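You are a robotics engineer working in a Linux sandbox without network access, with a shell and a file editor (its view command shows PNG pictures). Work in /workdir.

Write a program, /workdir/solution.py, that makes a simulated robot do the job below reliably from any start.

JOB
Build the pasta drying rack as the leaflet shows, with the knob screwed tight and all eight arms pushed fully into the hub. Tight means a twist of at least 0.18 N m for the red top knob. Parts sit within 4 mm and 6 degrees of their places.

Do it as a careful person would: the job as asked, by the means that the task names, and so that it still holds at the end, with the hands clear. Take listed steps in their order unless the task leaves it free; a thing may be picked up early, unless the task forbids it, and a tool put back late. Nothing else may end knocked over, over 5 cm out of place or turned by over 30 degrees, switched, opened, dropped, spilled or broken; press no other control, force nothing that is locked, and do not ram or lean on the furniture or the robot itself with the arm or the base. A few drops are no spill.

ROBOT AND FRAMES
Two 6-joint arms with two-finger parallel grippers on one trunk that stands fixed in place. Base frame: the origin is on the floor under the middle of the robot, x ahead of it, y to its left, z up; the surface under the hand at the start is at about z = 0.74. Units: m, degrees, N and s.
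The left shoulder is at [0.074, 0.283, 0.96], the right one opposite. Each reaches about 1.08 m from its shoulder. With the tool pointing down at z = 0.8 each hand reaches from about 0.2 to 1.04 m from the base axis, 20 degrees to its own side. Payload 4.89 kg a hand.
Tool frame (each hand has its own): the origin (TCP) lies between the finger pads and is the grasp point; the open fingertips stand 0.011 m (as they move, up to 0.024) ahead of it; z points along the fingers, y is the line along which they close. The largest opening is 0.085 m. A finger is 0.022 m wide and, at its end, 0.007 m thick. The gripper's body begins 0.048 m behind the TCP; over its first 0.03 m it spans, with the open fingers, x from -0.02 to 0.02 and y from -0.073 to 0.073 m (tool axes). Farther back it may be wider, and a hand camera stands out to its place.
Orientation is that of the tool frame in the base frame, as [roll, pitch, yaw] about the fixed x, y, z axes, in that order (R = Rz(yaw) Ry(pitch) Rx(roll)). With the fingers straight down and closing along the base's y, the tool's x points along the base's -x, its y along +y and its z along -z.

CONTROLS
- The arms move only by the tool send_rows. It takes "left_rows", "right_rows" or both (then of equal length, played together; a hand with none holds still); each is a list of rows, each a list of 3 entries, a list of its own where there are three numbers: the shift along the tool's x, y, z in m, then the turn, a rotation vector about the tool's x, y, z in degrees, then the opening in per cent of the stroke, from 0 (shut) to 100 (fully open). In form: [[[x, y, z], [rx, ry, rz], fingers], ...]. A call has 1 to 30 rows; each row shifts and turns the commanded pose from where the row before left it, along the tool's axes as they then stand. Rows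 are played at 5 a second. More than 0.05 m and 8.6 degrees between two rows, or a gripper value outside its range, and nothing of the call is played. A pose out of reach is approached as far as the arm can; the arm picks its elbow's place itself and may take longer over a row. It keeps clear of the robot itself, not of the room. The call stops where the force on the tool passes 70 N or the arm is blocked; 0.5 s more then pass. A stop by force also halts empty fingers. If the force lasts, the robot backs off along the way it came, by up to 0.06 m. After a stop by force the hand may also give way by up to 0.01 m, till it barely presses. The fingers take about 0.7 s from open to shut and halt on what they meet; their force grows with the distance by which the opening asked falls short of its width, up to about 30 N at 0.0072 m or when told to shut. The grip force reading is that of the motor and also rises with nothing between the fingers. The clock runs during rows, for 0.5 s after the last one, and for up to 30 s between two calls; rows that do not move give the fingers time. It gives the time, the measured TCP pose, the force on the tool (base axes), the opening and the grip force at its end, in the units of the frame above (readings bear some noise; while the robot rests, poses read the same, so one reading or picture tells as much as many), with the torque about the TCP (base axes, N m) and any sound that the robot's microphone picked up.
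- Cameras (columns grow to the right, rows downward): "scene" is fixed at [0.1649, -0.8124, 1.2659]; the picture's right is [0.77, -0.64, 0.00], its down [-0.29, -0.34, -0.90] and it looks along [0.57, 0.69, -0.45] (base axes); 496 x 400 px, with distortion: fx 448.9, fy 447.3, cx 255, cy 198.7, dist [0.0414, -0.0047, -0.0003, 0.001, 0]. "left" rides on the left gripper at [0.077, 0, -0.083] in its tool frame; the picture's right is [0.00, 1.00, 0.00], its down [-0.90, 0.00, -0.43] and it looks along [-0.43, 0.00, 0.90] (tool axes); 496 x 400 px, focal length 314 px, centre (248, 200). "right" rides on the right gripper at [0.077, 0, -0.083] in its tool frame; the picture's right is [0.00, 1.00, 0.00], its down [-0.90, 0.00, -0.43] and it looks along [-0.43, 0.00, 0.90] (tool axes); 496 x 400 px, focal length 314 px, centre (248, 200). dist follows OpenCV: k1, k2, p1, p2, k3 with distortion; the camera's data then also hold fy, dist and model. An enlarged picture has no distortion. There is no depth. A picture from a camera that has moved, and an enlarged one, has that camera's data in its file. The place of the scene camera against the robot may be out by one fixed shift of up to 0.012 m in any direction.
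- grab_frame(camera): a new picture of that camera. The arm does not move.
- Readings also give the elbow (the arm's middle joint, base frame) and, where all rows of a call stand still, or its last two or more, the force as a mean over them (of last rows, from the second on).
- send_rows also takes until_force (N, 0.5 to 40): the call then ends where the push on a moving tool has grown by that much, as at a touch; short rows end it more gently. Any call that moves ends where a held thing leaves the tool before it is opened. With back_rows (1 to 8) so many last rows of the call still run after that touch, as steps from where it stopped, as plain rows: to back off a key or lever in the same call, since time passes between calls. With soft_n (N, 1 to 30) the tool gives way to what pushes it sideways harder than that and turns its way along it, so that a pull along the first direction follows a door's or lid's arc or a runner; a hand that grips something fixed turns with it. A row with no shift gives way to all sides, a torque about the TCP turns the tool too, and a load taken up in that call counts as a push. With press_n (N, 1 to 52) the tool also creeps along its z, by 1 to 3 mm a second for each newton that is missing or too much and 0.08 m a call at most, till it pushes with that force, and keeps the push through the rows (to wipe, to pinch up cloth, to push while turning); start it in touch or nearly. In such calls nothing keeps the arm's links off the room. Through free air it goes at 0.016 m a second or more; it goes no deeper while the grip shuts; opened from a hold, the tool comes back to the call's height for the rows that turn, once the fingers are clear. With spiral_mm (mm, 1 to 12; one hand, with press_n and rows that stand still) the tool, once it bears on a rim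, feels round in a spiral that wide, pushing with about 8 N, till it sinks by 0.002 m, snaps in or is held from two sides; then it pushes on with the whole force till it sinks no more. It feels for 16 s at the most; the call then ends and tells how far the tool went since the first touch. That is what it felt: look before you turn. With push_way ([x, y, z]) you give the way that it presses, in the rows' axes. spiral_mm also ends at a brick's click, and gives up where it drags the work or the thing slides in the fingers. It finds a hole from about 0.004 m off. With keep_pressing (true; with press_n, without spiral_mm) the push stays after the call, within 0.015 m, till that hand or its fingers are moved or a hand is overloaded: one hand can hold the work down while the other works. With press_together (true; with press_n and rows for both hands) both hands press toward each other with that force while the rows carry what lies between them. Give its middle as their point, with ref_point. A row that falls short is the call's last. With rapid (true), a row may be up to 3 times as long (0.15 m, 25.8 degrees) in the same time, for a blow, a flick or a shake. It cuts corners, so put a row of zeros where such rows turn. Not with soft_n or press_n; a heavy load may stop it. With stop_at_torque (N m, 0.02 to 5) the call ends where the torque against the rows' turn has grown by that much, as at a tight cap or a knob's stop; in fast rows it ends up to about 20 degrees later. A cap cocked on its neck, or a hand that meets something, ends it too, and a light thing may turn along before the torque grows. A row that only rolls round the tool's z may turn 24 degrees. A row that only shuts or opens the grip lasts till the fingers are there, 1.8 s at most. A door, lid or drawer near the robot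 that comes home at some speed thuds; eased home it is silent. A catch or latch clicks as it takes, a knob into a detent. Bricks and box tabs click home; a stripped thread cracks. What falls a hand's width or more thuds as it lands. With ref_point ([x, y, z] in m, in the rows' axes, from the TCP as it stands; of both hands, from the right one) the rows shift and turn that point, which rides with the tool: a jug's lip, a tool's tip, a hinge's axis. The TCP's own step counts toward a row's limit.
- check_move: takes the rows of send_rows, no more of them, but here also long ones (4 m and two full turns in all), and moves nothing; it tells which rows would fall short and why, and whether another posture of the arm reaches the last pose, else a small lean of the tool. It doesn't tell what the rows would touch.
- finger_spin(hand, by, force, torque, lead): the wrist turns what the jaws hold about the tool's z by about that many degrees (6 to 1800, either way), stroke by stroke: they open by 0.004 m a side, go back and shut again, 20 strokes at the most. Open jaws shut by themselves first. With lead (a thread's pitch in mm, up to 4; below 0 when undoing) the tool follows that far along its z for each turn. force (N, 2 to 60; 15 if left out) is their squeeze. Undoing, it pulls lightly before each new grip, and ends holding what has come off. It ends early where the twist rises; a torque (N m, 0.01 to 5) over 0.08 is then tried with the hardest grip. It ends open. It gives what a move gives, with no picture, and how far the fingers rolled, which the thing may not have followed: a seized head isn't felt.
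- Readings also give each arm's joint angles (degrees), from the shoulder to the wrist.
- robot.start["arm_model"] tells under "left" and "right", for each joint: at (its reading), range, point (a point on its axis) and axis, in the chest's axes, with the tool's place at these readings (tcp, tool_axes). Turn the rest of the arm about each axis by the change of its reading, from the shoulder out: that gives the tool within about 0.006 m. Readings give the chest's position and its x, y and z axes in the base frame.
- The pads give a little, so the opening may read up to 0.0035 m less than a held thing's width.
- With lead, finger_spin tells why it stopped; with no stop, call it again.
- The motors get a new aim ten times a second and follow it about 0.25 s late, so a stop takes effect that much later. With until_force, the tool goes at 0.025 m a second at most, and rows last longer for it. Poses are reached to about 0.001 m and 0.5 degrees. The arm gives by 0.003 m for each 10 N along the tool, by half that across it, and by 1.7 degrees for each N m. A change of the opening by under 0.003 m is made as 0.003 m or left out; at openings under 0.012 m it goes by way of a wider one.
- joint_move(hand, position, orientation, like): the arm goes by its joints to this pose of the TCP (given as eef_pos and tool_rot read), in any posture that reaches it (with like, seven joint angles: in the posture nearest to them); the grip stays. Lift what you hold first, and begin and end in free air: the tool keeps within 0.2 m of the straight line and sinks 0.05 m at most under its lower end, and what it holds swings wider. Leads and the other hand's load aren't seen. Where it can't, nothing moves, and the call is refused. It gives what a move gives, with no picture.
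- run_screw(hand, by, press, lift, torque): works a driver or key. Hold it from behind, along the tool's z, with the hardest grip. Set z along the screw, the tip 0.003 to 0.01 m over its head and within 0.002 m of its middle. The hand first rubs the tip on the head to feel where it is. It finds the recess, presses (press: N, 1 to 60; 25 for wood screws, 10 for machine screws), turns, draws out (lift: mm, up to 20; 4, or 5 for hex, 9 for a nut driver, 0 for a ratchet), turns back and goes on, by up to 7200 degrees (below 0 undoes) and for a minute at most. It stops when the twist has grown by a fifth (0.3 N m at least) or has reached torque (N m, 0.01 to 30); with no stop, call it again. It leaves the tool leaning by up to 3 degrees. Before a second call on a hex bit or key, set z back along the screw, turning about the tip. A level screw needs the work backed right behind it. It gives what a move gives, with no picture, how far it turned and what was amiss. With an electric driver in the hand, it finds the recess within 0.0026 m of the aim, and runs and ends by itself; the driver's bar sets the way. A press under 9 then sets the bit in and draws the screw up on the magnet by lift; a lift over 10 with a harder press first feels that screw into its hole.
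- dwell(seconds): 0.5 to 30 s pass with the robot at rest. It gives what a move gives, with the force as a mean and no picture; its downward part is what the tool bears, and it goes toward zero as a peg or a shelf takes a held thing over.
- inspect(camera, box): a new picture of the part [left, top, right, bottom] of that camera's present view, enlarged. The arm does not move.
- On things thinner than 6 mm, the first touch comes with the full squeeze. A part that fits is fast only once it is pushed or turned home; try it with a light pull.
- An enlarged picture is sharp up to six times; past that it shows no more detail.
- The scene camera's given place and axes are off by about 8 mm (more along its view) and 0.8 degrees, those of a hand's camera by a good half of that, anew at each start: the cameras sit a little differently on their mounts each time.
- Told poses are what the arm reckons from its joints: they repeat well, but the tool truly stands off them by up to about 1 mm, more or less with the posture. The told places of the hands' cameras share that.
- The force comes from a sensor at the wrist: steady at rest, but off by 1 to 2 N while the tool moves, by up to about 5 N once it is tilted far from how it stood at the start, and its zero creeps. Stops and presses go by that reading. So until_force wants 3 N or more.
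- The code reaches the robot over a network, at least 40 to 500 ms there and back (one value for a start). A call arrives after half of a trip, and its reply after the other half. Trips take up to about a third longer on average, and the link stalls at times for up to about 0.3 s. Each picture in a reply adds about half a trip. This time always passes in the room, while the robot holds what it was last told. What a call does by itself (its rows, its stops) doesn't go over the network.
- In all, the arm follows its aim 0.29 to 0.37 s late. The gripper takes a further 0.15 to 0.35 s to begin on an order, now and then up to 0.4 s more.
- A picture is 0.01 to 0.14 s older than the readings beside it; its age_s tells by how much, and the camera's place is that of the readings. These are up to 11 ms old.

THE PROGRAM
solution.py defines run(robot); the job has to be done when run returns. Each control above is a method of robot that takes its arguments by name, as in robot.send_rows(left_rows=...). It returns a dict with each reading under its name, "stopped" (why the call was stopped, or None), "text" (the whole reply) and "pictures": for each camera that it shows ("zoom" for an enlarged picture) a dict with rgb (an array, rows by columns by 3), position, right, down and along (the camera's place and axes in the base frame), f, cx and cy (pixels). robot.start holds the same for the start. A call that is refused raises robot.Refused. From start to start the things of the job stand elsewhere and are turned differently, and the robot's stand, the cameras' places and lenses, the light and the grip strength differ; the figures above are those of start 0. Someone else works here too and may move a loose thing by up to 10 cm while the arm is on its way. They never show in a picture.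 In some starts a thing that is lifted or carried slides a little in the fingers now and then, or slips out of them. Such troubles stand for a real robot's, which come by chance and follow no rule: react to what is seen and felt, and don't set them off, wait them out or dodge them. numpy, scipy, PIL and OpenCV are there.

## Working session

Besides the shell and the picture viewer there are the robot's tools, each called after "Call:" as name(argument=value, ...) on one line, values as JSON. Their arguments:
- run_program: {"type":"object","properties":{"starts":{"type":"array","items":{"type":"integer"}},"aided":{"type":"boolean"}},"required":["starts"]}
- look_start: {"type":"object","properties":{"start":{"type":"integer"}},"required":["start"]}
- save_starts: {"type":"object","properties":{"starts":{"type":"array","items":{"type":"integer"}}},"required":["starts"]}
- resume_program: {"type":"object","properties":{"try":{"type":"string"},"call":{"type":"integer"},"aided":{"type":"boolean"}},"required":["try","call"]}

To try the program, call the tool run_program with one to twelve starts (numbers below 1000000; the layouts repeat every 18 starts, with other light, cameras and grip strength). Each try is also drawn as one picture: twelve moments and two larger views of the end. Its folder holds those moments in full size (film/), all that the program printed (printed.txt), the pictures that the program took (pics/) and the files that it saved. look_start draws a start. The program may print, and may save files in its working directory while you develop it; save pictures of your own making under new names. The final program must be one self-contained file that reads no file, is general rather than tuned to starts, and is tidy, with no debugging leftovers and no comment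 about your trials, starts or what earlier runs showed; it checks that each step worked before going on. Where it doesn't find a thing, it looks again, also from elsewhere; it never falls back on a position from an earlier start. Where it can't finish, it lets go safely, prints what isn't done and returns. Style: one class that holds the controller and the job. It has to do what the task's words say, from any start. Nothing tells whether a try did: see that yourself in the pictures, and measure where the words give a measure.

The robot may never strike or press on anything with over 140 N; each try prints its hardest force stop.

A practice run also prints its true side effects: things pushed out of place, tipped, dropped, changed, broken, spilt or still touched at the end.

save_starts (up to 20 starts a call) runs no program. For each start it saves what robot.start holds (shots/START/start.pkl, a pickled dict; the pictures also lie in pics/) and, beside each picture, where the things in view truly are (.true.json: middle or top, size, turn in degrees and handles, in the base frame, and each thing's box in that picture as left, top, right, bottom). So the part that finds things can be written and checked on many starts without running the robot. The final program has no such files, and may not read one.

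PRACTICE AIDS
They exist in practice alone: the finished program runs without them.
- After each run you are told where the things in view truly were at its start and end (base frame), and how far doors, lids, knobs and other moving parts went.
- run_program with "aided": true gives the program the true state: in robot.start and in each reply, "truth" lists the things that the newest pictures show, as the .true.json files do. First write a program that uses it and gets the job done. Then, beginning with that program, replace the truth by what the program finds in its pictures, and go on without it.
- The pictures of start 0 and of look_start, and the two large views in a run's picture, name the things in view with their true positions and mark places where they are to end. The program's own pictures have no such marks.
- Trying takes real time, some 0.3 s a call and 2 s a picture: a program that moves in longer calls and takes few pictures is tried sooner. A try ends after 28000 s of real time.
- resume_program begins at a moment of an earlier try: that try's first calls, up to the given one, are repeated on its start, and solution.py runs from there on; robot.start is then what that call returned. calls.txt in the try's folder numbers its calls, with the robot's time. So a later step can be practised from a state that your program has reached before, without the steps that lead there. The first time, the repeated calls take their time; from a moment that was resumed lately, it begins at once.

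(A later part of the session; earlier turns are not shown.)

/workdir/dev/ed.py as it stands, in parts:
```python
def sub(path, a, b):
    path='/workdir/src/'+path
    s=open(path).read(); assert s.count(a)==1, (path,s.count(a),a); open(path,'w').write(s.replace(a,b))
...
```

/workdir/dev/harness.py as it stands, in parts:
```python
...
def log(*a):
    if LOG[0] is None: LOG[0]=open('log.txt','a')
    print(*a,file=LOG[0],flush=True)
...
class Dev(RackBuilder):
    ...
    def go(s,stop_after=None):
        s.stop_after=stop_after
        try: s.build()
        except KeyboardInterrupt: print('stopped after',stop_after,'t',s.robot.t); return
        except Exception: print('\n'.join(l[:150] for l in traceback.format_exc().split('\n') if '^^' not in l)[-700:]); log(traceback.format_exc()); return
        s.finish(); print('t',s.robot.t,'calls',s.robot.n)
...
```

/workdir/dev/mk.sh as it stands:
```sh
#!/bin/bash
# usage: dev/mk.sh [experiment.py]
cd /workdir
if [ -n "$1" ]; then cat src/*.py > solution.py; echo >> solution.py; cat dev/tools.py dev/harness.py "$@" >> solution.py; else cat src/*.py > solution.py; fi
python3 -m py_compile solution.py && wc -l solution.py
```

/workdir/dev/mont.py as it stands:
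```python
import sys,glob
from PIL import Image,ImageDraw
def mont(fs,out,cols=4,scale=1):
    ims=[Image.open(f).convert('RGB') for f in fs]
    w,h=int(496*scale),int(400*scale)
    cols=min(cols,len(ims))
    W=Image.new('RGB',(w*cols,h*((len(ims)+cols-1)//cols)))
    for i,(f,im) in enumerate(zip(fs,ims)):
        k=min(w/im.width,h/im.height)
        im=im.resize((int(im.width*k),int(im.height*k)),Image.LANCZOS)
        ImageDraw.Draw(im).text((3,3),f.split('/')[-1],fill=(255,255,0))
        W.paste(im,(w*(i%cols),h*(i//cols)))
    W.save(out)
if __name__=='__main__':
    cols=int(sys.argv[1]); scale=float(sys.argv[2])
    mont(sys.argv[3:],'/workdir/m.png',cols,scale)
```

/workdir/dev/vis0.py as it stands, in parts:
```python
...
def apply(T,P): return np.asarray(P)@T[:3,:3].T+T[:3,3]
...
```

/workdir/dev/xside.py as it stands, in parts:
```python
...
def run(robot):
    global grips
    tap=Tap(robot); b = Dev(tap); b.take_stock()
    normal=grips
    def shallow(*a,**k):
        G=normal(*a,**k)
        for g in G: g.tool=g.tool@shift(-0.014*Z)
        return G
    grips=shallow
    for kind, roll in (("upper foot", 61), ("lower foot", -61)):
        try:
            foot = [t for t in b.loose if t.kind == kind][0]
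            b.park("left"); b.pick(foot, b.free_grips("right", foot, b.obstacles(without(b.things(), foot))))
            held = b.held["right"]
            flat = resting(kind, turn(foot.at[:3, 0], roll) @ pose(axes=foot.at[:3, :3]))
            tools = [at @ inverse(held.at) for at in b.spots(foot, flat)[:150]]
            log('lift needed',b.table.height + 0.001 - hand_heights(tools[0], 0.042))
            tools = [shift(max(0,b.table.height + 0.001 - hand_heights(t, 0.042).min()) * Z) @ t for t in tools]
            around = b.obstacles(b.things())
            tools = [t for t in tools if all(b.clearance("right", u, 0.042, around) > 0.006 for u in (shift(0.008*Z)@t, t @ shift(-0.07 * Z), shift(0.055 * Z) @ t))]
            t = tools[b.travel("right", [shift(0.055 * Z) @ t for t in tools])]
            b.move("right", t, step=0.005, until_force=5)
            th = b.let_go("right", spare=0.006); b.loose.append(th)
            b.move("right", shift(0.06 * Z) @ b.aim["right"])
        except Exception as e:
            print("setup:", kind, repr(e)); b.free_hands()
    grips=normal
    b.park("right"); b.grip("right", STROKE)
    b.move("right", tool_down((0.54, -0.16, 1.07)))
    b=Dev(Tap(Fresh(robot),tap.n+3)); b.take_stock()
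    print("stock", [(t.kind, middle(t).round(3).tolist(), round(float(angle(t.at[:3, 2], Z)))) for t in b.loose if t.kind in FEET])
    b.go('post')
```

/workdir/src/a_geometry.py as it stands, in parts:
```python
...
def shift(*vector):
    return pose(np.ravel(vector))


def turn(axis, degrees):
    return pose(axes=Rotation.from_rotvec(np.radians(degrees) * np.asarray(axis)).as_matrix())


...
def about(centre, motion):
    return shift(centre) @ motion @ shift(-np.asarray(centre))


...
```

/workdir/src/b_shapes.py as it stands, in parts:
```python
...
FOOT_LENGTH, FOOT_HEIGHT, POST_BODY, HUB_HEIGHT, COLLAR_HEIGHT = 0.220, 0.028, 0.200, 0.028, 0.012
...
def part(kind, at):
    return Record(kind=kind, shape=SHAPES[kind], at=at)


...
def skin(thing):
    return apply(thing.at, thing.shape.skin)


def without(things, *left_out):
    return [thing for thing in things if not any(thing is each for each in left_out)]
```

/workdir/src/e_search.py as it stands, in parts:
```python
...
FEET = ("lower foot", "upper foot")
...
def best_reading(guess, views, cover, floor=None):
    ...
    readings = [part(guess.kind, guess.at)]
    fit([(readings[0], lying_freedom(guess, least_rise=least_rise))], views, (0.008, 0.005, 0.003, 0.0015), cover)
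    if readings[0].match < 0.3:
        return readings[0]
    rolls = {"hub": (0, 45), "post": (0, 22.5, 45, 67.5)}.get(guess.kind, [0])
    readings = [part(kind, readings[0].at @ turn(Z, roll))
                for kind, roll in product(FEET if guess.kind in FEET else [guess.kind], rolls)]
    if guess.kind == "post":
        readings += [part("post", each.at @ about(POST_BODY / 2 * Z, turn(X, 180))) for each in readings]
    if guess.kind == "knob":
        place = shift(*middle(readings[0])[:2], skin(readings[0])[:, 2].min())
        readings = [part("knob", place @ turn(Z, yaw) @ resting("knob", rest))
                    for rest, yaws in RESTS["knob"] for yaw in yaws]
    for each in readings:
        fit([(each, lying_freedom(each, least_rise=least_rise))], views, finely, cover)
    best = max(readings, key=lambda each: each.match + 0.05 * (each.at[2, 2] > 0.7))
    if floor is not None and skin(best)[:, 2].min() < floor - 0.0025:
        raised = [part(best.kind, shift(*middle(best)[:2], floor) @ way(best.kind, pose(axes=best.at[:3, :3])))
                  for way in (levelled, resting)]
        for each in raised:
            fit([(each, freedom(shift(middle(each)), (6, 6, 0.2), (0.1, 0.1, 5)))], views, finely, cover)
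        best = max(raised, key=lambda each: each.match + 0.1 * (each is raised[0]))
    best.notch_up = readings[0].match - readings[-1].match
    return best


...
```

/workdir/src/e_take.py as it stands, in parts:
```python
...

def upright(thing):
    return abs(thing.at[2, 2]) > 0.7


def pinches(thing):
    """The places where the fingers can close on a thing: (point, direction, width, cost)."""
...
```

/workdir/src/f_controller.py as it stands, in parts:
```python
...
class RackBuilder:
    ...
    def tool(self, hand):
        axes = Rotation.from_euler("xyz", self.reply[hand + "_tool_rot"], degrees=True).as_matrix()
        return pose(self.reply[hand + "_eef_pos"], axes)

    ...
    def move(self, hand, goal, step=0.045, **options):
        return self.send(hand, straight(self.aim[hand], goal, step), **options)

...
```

Call:
run_program(starts=[75,79], aided=true)

```text
start 75: the program ran to its end; ended at 391 s after 171 calls; force stops 0; side effects: none; picture: runs/065_start75/film.png
truly, at the start (base frame, m): lower rack foot middle [0.619, 0.044, 0.754], turned 70.0 degrees; upper rack foot middle [0.722, -0.158, 0.754], turned 78.0 degrees; turned rack post middle [0.881, -0.138, 0.757], turned 55.0 degrees; red rack hub middle [0.823, -0.378, 0.754], turned -12.0 degrees; wooden collar middle [0.855, -0.049, 0.746], turned -28.0 degrees; drying arm middle [0.725, 0.462, 0.761], turned 180.0 degrees; drying arm middle [0.781, 0.101, 0.746], turned -149.0 degrees; drying arm middle [0.835, 0.345, 0.746], turned 97.0 degrees; drying arm middle [0.784, 0.2, 0.746], turned 170.0 degrees; drying arm middle [0.725, 0.334, 0.761], turned 180.0 degrees; drying arm middle [0.673, 0.53, 0.746], turned -8.0 degrees; drying arm middle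 [0.725, 0.27, 0.761], turned 180.0 degrees; drying arm middle [0.627, 0.388, 0.746], turned -89.0 degrees; red top knob middle [0.586, -0.406, 0.755], turned 170.0 degrees
truly, at the end (base frame, m): lower rack foot middle [0.663, -0.156, 0.754], turned 170.0 degrees; upper rack foot middle [0.663, -0.156, 0.754], turned -9.0 degrees; turned rack post middle [0.663, -0.156, 0.881], turned 169.0 degrees; red rack hub middle [0.823, -0.378, 0.754], turned -12.0 degrees; wooden collar middle [0.663, -0.447, 0.746], turned -48.0 degrees; drying arm middle [0.725, 0.462, 0.761], turned 180.0 degrees; drying arm middle [0.781, 0.101, 0.746], turned -149.0 degrees; drying arm middle [0.835, 0.345, 0.746], turned 97.0 degrees; drying arm middle [0.784, 0.2, 0.746], turned 170.0 degrees; drying arm middle [0.725, 0.334, 0.761], turned 180.0 degrees; drying arm middle [0.673, 0.53, 0.746], turned -8.0 degrees; drying arm middle [0.725, 0.27, 0.761], turned 180.0 degrees; drying arm middle [0.627, 0.388, 0.746], turned -89.0 degrees; red top knob middle [0.586, -0.406, 0.755], turned 170.0 degrees; leaflet middle [1.062, 0.086, 0.873], turned -94.0 degrees
stock [('upper foot', [0.731, -0.417, 0.754], 0), ('lower foot', [0.9, -0.453, 0.753], 0)]
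stopped after post t 390.8

start 79: the program ran to its end; ended at 382 s after 173 calls; force stops 0; side effects: none; picture: runs/065_start79/film.png
truly, at the start (base frame, m): lower rack foot middle [0.872, 0.037, 0.754], turned -74.0 degrees; upper rack foot middle [0.82, -0.162, 0.754], turned -33.0 degrees; turned rack post middle [0.777, -0.05, 0.766], turned -164.0 degrees; red rack hub middle [0.679, -0.472, 0.754], turned 87.0 degrees; wooden collar middle [0.658, -0.039, 0.746], turned 83.0 degrees; drying arm middle [0.678, 0.453, 0.746], turned -167.0 degrees; drying arm middle [0.599, 0.345, 0.746], turned -35.0 degrees; drying arm middle [0.725, 0.298, 0.761], turned -180.0 degrees; drying arm middle [0.725, 0.266, 0.761], turned -180.0 degrees; drying arm middle [0.604, 0.099, 0.746], turned -113.0 degrees; drying arm middle [0.774, -0.016, 0.746], turned 87.0 degrees; drying arm middle [0.725, 0.17, 0.761], turned -180.0 degrees; drying arm middle [0.867, 0.171, 0.746], turned 134.0 degrees; red top knob middle [0.704, -0.399, 0.755], turned 20.0 degrees
truly, at the end (base frame, m): lower rack foot middle [0.715, -0.227, 0.754], turned -95.0 degrees; upper rack foot middle [0.715, -0.227, 0.754], turned -95.0 degrees; turned rack post middle [0.715, -0.227, 0.881], turned -96.0 degrees; red rack hub middle [0.679, -0.472, 0.754], turned 87.0 degrees; wooden collar middle [0.658, -0.039, 0.746], turned 83.0 degrees; drying arm middle [0.719, 0.077, 0.746], turned -167.0 degrees; drying arm middle [0.599, 0.345, 0.746], turned -35.0 degrees; drying arm middle [0.725, 0.298, 0.761], turned -180.0 degrees; drying arm middle [0.725, 0.266, 0.761], turned -180.0 degrees; drying arm middle [0.604, 0.099, 0.746], turned -113.0 degrees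; drying arm middle [0.774, -0.016, 0.746], turned 87.0 degrees; drying arm middle [0.725, 0.17, 0.761], turned -180.0 degrees; drying arm middle [0.867, 0.171, 0.746], turned 134.0 degrees; red top knob middle [0.704, -0.399, 0.755], turned 20.0 degrees; leaflet middle [1.088, -0.121, 0.873], turned -91.0 degrees
setup: lower foot ZeroDivisionError('integer modulo by zero')
stock [('upper foot', [0.718, -0.558, 0.752], 0), ('lower foot', [0.871, 0.036, 0.753], 0)]
stopped after post t 381.9
```

```bash
cd /workdir && grep -v "    look " runs/065_start75/log.txt | grep -A7 "lift needed" | cut -c1-200; grep -n "def fingertip" -B1 -A22 src/c_robot.py | head -50; ls runs/065_start75/film
```

```text
lift needed [-0.00039806 -0.00191663 -0.00392841  0.00323803 -0.0413963  -0.06118329]
    [34] t=90.0 R30 [ 674 -417  856] F [3 0 0] o=36.1  
    [35] t=91.2 R2 [ 674 -417  836] F [4 0 0] o=36.1  
    [36] t=94.4 R12 [ 674 -417  781] F [4 1 0] o=36.1 {'until_force': 5} 
    [37] t=95.9 R1 [ 674 -417  781] F [3 1 1] o=42.3  
    [38] t=97.1 R2 [ 625 -455  814] F [4 0 2] o=42.3  
    [39] t=98.3 R2 [ 625 -455  874] F [3 0 2] o=42.3  
    [40] t=103.9 R23 [632  78 895] F [1 1 0] o=60.5  
--
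lift needed [-0.00058251 -0.00205612 -0.00398206  0.0032996  -0.04128375 -0.06112919]
    [47] t=119.2 R30 [ 843 -372  948] F [ 4 -2 -1] o=36.1  
    [48] t=122.5 R12 [ 858 -485  836] F [ 4 -1  0] o=36.1  
    [49] t=125.7 R12 [ 859 -486  781] F [ 5 -2 -1] o=36.1 {'until_force': 5} 
    [50] t=127.2 R1 [ 859 -486  781] F [ 5 -1  1] o=42.3  
    [51] t=128.4 R2 [ 848 -546  815] F [ 4 -2  0] o=42.3  
    [52] t=129.6 R2 [ 848 -546  875] F [ 4 -2  0] o=42.3  
    [53] t=135.9 R27 [ 421 -461 1100] F [-1  0  0] o=42.3  
65-
66:def fingertip(opening):
67-    """How far the fingertips stand ahead of the TCP."""
68-    return np.sqrt(0.0573 ** 2 - (opening / 2 - 0.0055) ** 2) - 0.0327
69-
70-
71-def hand_boxes(opening):
72-    """The hand as (low, high) boxes in the tool frame, for its half with y > 0."""
73-    pad, tip = opening / 2, fingertip(opening)
74-    return np.array([[(-0.011, pad, tip - 0.014), (0.011, pad + 0.008, tip)],
75-                     [(-0.011, pad, tip - 0.040), (0.011, pad + 0.014, tip - 0.014)],
76-                     [(-0.018, max(pad - 0.004, 0), -0.05), (0.018, pad + 0.026, tip - 0.040)],
77-                     [(-0.020, 0, -0.11), (0.020, 0.072, -0.048)],
78-                     [(-0.056, 0, -0.16), (0.040, 0.040, -0.083)],
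79-                     [(0.030, 0, -0.12), (0.102, 0.016, -0.079)]])
80-
81-
82-def hand_shape(opening):
83-    """What of the hand can hide something from a camera."""
84-    return Record(solids=[solid(cuboid((low[0] - 1, 500 * opening, low[2] - 1), high + 1) * (1, side, 1), "hand")
85-                          for low, high in 1000 * hand_boxes(opening)[:3] for side in (1, -1)])
86-
87-
88-def hand_heights(tool, opening):
00_0s.png
01_28s.png
02_51s.png
03_81s.png
04_104s.png
05_126s.png
06_144s.png
07_182s.png
08_235s.png
09_280s.png
10_333s.png
11_391s.png
```

```bash
cd /workdir && python3 - <<'EOF'
p='dev/xside.py'; s=open(p).read()
s=s.replace('("upper foot", 61), ("lower foot", -61)','("upper foot", 67), ("lower foot", -67)')
s=s.replace('''            b.move("right", t, step=0.005, until_force=5)
''','''            low=apply(t,skin(held))[:,2].min()-b.table.height
            b.move("right", shift(-(low+0.001)*Z)@t, step=0.003, until_force=4); log('edge above table',apply(b.tool("right"),skin(held))[:,2].min()-b.table.height)
''')
s=s.replace("    b.go('post')","    if any(abs(t.at[2,2])<0.7 for t in b.loose if t.kind in FEET): b.go('post')")
open(p,'w').write(s)
EOF
dev/mk.sh dev/xside.py
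```

```text
2194 solution.py
```

Call:
run_program(starts=[75], aided=true)

```text
start 75: the program ran to its end; ended at 1538 s after 664 calls; force stops 0; side effects: none; picture: runs/066_start75/film.png
truly, at the start (base frame, m): lower rack foot middle [0.619, 0.044, 0.754], turned 70.0 degrees; upper rack foot middle [0.722, -0.158, 0.754], turned 78.0 degrees; turned rack post middle [0.881, -0.138, 0.757], turned 55.0 degrees; red rack hub middle [0.823, -0.378, 0.754], turned -12.0 degrees; wooden collar middle [0.855, -0.049, 0.746], turned -28.0 degrees; drying arm middle [0.725, 0.462, 0.761], turned 180.0 degrees; drying arm middle [0.781, 0.101, 0.746], turned -149.0 degrees; drying arm middle [0.835, 0.345, 0.746], turned 97.0 degrees; drying arm middle [0.784, 0.2, 0.746], turned 170.0 degrees; drying arm middle [0.725, 0.334, 0.761], turned 180.0 degrees; drying arm middle [0.673, 0.53, 0.746], turned -8.0 degrees; drying arm middle [0.725, 0.27, 0.761], turned 180.0 degrees; drying arm middle [0.627, 0.388, 0.746], turned -89.0 degrees; red top knob middle [0.586, -0.406, 0.755], turned 170.0 degrees
truly, at the end (base frame, m): lower rack foot middle [0.727, -0.356, 0.754], turned -127.0 degrees; upper rack foot middle [0.674, -0.158, 0.754], turned 97.0 degrees; turned rack post middle [0.892, -0.208, 0.757], turned -145.0 degrees; red rack hub middle [0.823, -0.378, 0.754], turned -12.0 degrees; wooden collar middle [0.628, -0.482, 0.746], turned -19.0 degrees; drying arm middle [0.725, 0.462, 0.761], turned 180.0 degrees; drying arm middle [0.781, 0.101, 0.746], turned -149.0 degrees; drying arm middle [0.835, 0.345, 0.746], turned 97.0 degrees; drying arm middle [0.784, 0.2, 0.746], turned 170.0 degrees; drying arm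 middle [0.725, 0.334, 0.761], turned 180.0 degrees; drying arm middle [0.673, 0.53, 0.746], turned -8.0 degrees; drying arm middle [0.725, 0.27, 0.761], turned 180.0 degrees; drying arm middle [0.627, 0.388, 0.746], turned -89.0 degrees; red top knob middle [0.586, -0.406, 0.755], turned 170.0 degrees
stock [('lower foot', [0.679, -0.324, 0.762], 90), ('upper foot', [0.717, -0.471, 0.761], 88)]
Setback: the right hand has lost what it held.
Setback: the upper foot is not where it was.
Setback: the upper foot or the lower foot is not where it should be.
Setback: the upper foot does not go home.
Setback: the upper foot or the lower foot is not where it should be.
Setback: the knob lies otherwise than it seemed from afar.
Setback: the upper foot or the lower foot is not where it should be.
Setback: the upper foot does not go home.
Setback: the upper foot does not go home.
Setback: the upper foot or the lower foot is not where it should be.
Not done: fit the upper foot, fit the post, fit the hub, fit the collar, fit the knob, tighten the knob, push in arm 1, push in arm 2, push in arm 3, push in arm 4, push in arm 5, push in arm 6, push in arm 7, push in arm 8, look the rack over.
t 1538.0 calls 664
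```

```bash
cd /workdir && grep -E "edge above|confirm|PRINT|aside" runs/066_start75/log.txt | cut -c1-150
```

```text
  [28] confirm right upper foot:1.00/304 err[-0.9  0.4  2.4]
  [31] confirm right upper foot:1.00/356 err[-0.8  0.5  0.7]
edge above table 0.0014435114047495201
  [40] confirm right lower foot:1.00/299 err[ 0.6 -1.2  2.4]
  [43] confirm right lower foot:1.00/350 err[ 0.3 -1.   0.7]
edge above table 0.0009285581272988619
PRINT stock [('lower foot', [0.679, -0.324, 0.762], 90), ('upper foot', [0.717, -0.471, 0.761], 88)]
  aside post [ 0.876 -0.133  0.758]
  [85] confirm right post:0.94/247 err[-0.9  1.4  2.2]
  [88] confirm right post:0.89/259 err[-0.7  1.6  1.5]
PRINT Setback: the right hand has lost what it held.
  aside post [ 0.872 -0.132  0.758]
  [104] confirm right post:0.94/255 err[1.4 0.5 1.9]
  [107] confirm right post:1.00/275 err[1.3 0.9 1.4]
  aside upper foot [ 0.679 -0.324  0.761]
  [117] confirm right lower foot:0.99/268 err[2.7 0.1 5. ]
  [120] confirm right upper foot:0.73/310 err[ 3.6 -1.2  4. ]
  aside lower foot [ 0.717 -0.471  0.761]
  [130] confirm right lower foot:0.77/260 err[1.3 0.9 6.1]
  [133] confirm right lower foot:0.94/285 err[0.7 1.3 3.5]
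  aside collar [ 0.856 -0.048  0.747]
  [143] confirm right collar:0.99/224 err[ 0.4 -0.3  2. ]
  [146] confirm right collar:0.94/375 err[ 0.4 -0.1  1.5]
  [155] confirm right lower foot:0.78/316 err[0.2 1.  5. ]
  [158] confirm right lower foot:0.69/321 err[-0.   1.1  2.6]
  [167] confirm right lower foot:0.76/318 err[0.2 0.2 4.7]
  [169] confirm right upper foot:0.04/308 err[-11.7  11.9  -1. ]
PRINT Setback: the upper foot is not where it was.
  [181] confirm right lower foot:0.76/319 err[0.1 0.4 4.9]
  [184] confirm right lower foot:0.76/317 err[0.2 0.2 2.3]
  [193] confirm right lower foot:0.75/316 err[-0.8  0.3  5.3]
  [195] confirm right lower foot:0.98/318 err[-0.1 -0.2  3.3]
  [198] confirm right upper foot:0.74/337 err[ 0.  -0.1  2.2]
PRINT Setback: the upper foot or the lower foot is not where it should be.
  [227] confirm right lower foot:0.89/311 err[-0.7  0.5  4. ]
  [230] confirm right lower foot:0.87/365 err[-0.6  0.2  2.2]
  [239] confirm right lower foot:0.89/308 err[-0.5  0.8  4.3]
  [241] confirm right lower foot:0.92/305 err[2.4 1.6 4.1]
  [244] confirm right upper foot:0.60/354 err[2.3 2.2 2.2]
PRINT Setback: the upper foot does not go home.
  [313] confirm right lower foot:0.74/317 err[-0.1  1.   4.8]
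  [316] confirm right lower foot:0.61/314 err[1.5 1.2 2.4]
  [325] confirm right lower foot:0.77/318 err[0.7 0.5 5. ]
  [327] confirm right lower foot:0.96/316 err[1.8 1.  3.3]
  [330] confirm right upper foot:0.73/335 err[1.6 0.9 2.2]
PRINT Setback: the upper foot or the lower foot is not where it should be.
  aside knob [ 0.586 -0.406  0.756]
  [360] confirm right knob:0.99/191 err[-1.4  0.7  1.1]
PRINT Setback: the knob lies otherwise than it seemed from afar.
  [362] confirm right lower foot:0.73/316 err[1.3 0.3 4.8]
  [365] confirm right lower foot:0.61/272 err[3.8 0.7 2.4]
  [374] confirm right lower foot:0.72/317 err[1.  1.  5.1]
  [376] confirm right lower foot:0.93/311 err[0.2 0.7 3.1]
  [379] confirm right upper foot:0.83/310 err[0.2 0.2 1.8]
PRINT Setback: the upper foot or the lower foot is not where it should be.
  [423] confirm right lower foot:0.90/305 err[-2.2  0.2  4.5]
  [426] confirm right lower foot:0.96/350 err[-2.1  0.4  2.4]
  [435] confirm right lower foot:0.90/303 err[0.1 0.6 4.6]
  [437] confirm right lower foot:0.96/312 err[1.8 1.9 3.8]
  [440] confirm right upper foot:0.58/377 err[2.4 2.9 2.4]
PRINT Setback: the upper foot does not go home.
  [526] confirm right lower foot:0.78/320 err[-0.3  0.5  4.7]
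  [529] confirm right lower foot:0.76/320 err[-0.2  0.4  2.3]
  [538] confirm right lower foot:0.76/319 err[-0.5  0.2  4.7]
  [540] confirm right lower foot:0.92/312 err[0.3 0.3 3.4]
  [543] confirm right upper foot:0.82/289 err[-0.5 -1.2  1.9]
PRINT Setback: the upper foot does not go home.
  [628] confirm right lower foot:0.89/315 err[0.2 0.4 3.9]
  [631] confirm right lower foot:0.88/368 err[0.2 0.6 2.2]
  [640] confirm right lower foot:0.89/313 err[-0.   0.5  4.3]
  [642] confirm right lower foot:0.89/310 err[1.8 1.8 3.1]
  [645] confirm right upper foot:0.99/289 err[ 0.2 -0.2  1.5]
PRINT Setback: the upper foot or the lower foot is not where it should be.
PRINT Not done: fit the upper foot, fit the post, fit the hub, fit the collar, fit the knob, tighten the knob, push in arm 1, push in arm 2, push in a
PRINT t 1538.0 calls 664
```

```bash
cd /workdir && grep -E "stock|site" runs/066_start75/log.txt | cut -c1-200 | head -6; python3 dev/mont.py 4 0.8 $(ls runs/066_start75/v{117,120,130,133,155,167,198,241}_*confirm.jpg)
```

```text
  [26] stock left tray:0.55/402 post:0.99/194 lower foot:0.94/359 upper foot:0.98/366 hub:0.93/102 block:0.91/123 knob:0.84/51 arm:1.00/133 arm:0.99/176 arm:1.00/84 arm:0.99/151 arm:1.00/66 arm:0.97/1
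CHECKPOINT stock call 26 t 62.8
  site [ 0.664 -0.155  0.74 ] table 0.739830644409054 {'lower foot': 0, 'upper foot': 0, 'post': 0, 'hub': 0, 'collar': 0, 'knob': 0, 'arm': 0}
  [83] stock left tray:0.67/400 post:0.97/191 lower foot:0.92/248 upper foot:0.96/233 hub:0.88/98 block:0.93/121 knob:0.72/50 arm:1.00/84 arm:0.95/132 arm:1.00/66 arm:0.96/177 arm:0.97/155 arm:0.96/12
CHECKPOINT stock call 83 t 196.7
  site [ 0.667 -0.155  0.74 ] table 0.7401498641046983 {'lower foot': 0, 'upper foot': 0, 'post': 0, 'hub': 0, 'collar': 0, 'knob': 0, 'arm': 0}
```

View /workdir/m.png

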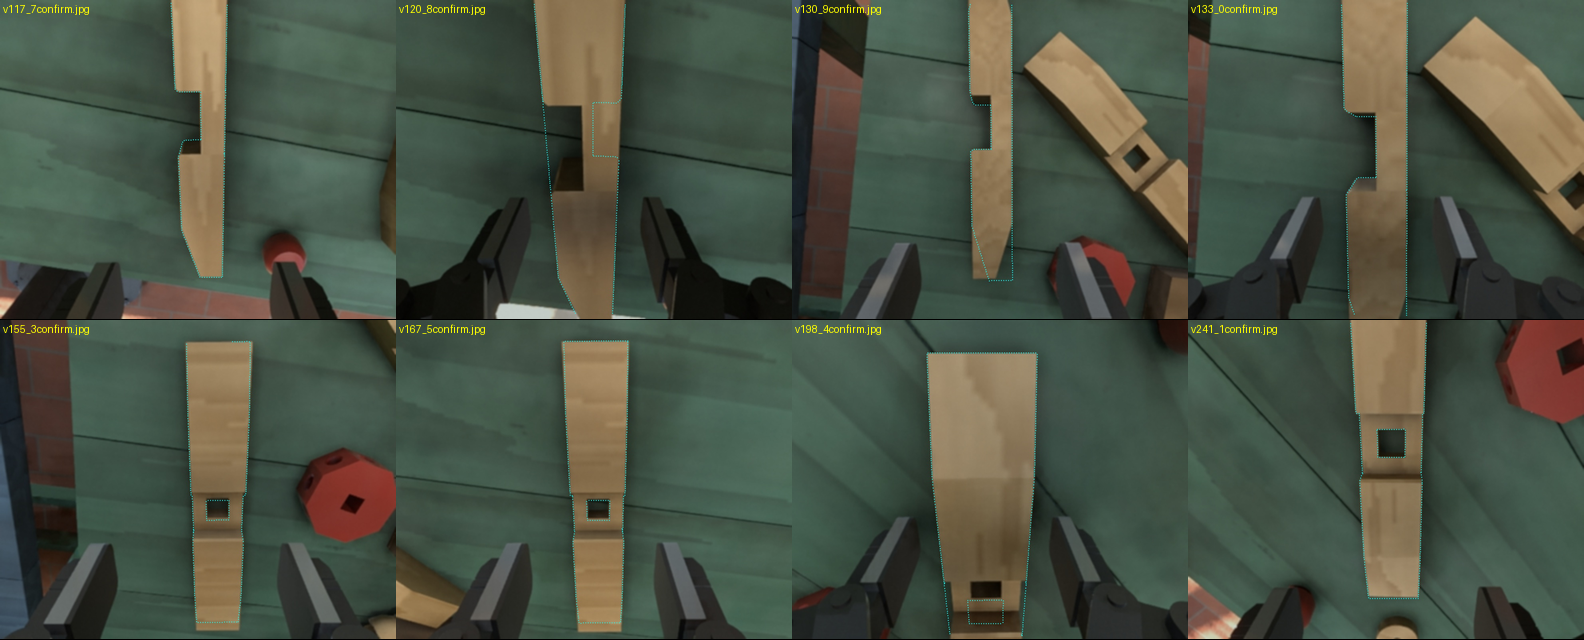

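```bash
cd /workdir && python3 - <<'EOF'
exec(open('dev/ed.py').read())
sub('e_search.py','''        readings += [part("post", each.at @ about(POST_BODY / 2 * Z, turn(X, 180))) for each in readings]
''','''        readings += [part("post", each.at @ about(POST_BODY / 2 * Z, turn(X, 180))) for each in readings]
    if guess.kind in FEET and not upright(guess):
        readings += [part(each.kind, each.at @ about(FOOT_HEIGHT / 2 * Z, turn(X, 180))) for each in readings]
''')
sub('e_search.py','''    best.notch_up = readings[0].match - readings[-1].match
''','''    lower, upper = (max(each.match * (each.kind == kind) for each in readings) for kind in FEET)
    best.notch_up = lower - upper
''')
sub('e_take.py','''def upright(thing):
    return abs(thing.at[2, 2]) > 0.7


''','')
sub('b_shapes.py','''def without(things''','''def upright(thing):
    return abs(thing.at[2, 2]) > 0.7


def without(things''')
EOF
dev/mk.sh dev/xside.py
```

```text
2197 solution.py
```

Call:
run_program(starts=[75,84], aided=true)

```text
start 75: the program ran to its end; ended at 510 s after 215 calls; force stops 0; side effects: none; picture: runs/067_start75/film.png
truly, at the start (base frame, m): lower rack foot middle [0.619, 0.044, 0.754], turned 70.0 degrees; upper rack foot middle [0.722, -0.158, 0.754], turned 78.0 degrees; turned rack post middle [0.881, -0.138, 0.757], turned 55.0 degrees; red rack hub middle [0.823, -0.378, 0.754], turned -12.0 degrees; wooden collar middle [0.855, -0.049, 0.746], turned -28.0 degrees; drying arm middle [0.725, 0.462, 0.761], turned 180.0 degrees; drying arm middle [0.781, 0.101, 0.746], turned -149.0 degrees; drying arm middle [0.835, 0.345, 0.746], turned 97.0 degrees; drying arm middle [0.784, 0.2, 0.746], turned 170.0 degrees; drying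 arm middle [0.725, 0.334, 0.761], turned 180.0 degrees; drying arm middle [0.673, 0.53, 0.746], turned -8.0 degrees; drying arm middle [0.725, 0.27, 0.761], turned 180.0 degrees; drying arm middle [0.627, 0.388, 0.746], turned -89.0 degrees; red top knob middle [0.586, -0.406, 0.755], turned 170.0 degrees
truly, at the end (base frame, m): lower rack foot middle [0.667, -0.157, 0.754], turned -168.0 degrees; upper rack foot middle [0.667, -0.157, 0.754], turned 12.0 degrees; turned rack post middle [0.667, -0.157, 0.881], turned -168.0 degrees; red rack hub middle [0.823, -0.378, 0.754], turned -12.0 degrees; wooden collar middle [0.628, -0.484, 0.746], turned -27.0 degrees; drying arm middle [0.725, 0.462, 0.761], turned 180.0 degrees; drying arm middle [0.781, 0.101, 0.746], turned -149.0 degrees; drying arm middle [0.835, 0.345, 0.746], turned 97.0 degrees; drying arm middle [0.784, 0.2, 0.746], turned 170.0 degrees; drying arm middle [0.725, 0.334, 0.761], turned 180.0 degrees; drying arm middle [0.673, 0.53, 0.746], turned -8.0 degrees; drying arm middle [0.725, 0.27, 0.761], turned 180.0 degrees; drying arm middle [0.627, 0.388, 0.746], turned -89.0 degrees; red top knob middle [0.586, -0.406, 0.755], turned 170.0 degrees; leaflet middle [1.062, 0.086, 0.873], turned -94.0 degrees
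stock [('upper foot', [0.693, -0.435, 0.76], 93), ('lower foot', [0.908, -0.499, 0.759], 88)]
Setback: the right hand has lost what it held.
stopped after post t 509.2

start 84: the program ran to its end; ended at 273 s after 113 calls; force stops 0; side effects: none; picture: runs/067_start84/film.png
truly, at the start (base frame, m): lower rack foot middle [0.674, 0.006, 0.754], turned 170.0 degrees; upper rack foot middle [0.854, -0.233, 0.754], turned -53.0 degrees; turned rack post middle [0.887, -0.387, 0.757], turned -49.0 degrees; red rack hub middle [0.657, -0.138, 0.754], turned -4.0 degrees; wooden collar middle [0.614, -0.346, 0.746], turned 153.0 degrees; drying arm middle [0.841, 0.244, 0.746], turned -82.0 degrees; drying arm middle [0.613, 0.435, 0.746], turned -18.0 degrees; drying arm middle [0.725, 0.348, 0.761], turned 180.0 degrees; drying arm middle [0.789, 0.473, 0.746], turned 113.0 degrees; drying arm middle [0.725, 0.284, 0.761], turned 180.0 degrees; drying arm middle [0.602, 0.285, 0.746], turned -103.0 degrees; drying arm middle [0.702, 0.106, 0.746], turned 176.0 degrees; drying arm middle [0.725, 0.188, 0.761], turned 180.0 degrees; red top knob middle [0.594, -0.226, 0.755], turned 61.0 degrees
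truly, at the end (base frame, m): lower rack foot middle [0.75, -0.025, 0.754], turned 169.0 degrees; upper rack foot middle [0.732, -0.499, 0.754], turned -124.0 degrees; turned rack post middle [0.887, -0.387, 0.757], turned -49.0 degrees; red rack hub middle [0.657, -0.138, 0.754], turned -4.0 degrees; wooden collar middle [0.614, -0.346, 0.746], turned 153.0 degrees; drying arm middle [0.841, 0.244, 0.746], turned -82.0 degrees; drying arm middle [0.613, 0.435, 0.746], turned -18.0 degrees; drying arm middle [0.725, 0.348, 0.761], turned 180.0 degrees; drying arm middle [0.789, 0.473, 0.746], turned 113.0 degrees; drying arm middle [0.725, 0.284, 0.761], turned 180.0 degrees; drying arm middle [0.602, 0.285, 0.746], turned -103.0 degrees; drying arm middle [0.702, 0.106, 0.746], turned 176.0 degrees; drying arm middle [0.725, 0.188, 0.761], turned 180.0 degrees; red top knob middle [0.594, -0.226, 0.755], turned 61.0 degrees
setup: lower foot RuntimeError('the lower foot is not between the fingers')
stock [('upper foot', [0.732, -0.5, 0.753], 0), ('lower foot', [0.749, -0.026, 0.754], 0)]
```

```bash
cd /workdir && for s in 75 84; do grep -E "confirm.*foot|PRINT|aside.*foot" runs/067_start$s/log.txt | cut -c1-110 | tail -n +5 | head -24; done
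```

```text
PRINT stock [('upper foot', [0.693, -0.435, 0.76], 93), ('lower foot', [0.908, -0.499, 0.759], 88)]
  aside upper foot [ 0.693 -0.435  0.76 ]
  [98] confirm right upper foot:0.98/265 err[0.3 1.3 1.8]
  [101] confirm right upper foot:1.00/317 err[ 0.   0.5 -0.3]
PRINT Setback: the right hand has lost what it held.
  aside upper foot [ 0.706 -0.44   0.76 ]
  [117] confirm right upper foot:1.00/272 err[ 0.9 -0.9  2.5]
  [120] confirm right upper foot:1.00/315 err[ 1.2  0.1 -0.1]
  aside lower foot [ 0.91  -0.499  0.76 ]
  [129] confirm right lower foot:0.97/268 err[-0.6  0.7  0.9]
  [132] confirm right lower foot:1.00/339 err[ 0.6  1.  -0.6]
  [153] confirm right lower foot:0.98/318 err[0.9 0.5 0.8]
  [156] confirm right lower foot:1.00/319 err[ 1.   0.5 -0.7]
  [165] confirm right lower foot:0.97/314 err[ 0.5 -0.2  1. ]
  [167] confirm right upper foot:1.00/308 err[0.9 1.  1.1]
  [170] confirm right upper foot:1.00/359 err[ 1.2  0.6 -0.4]
PRINT stopped after post t 509.2
PRINT setup: lower foot RuntimeError('the lower foot is not between the fingers')
PRINT stock [('upper foot', [0.732, -0.5, 0.753], 0), ('lower foot', [0.749, -0.026, 0.754], 0)]
```

```bash
cd /workdir && python3 dev/final.py && cp solution.py final_b.py && wc solution.py && python3 -c "import ast;ast.parse(open('solution.py').read())" && grep -n "open(\|pickle\|truth\|np.save\|imwrite" solution.py | head -20
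```

```text
2027 lines; long: []
unused: ['__init__']
attrs: []
classes ['RackBuilder'] False False
  2026  12188 102432 solution.py
```

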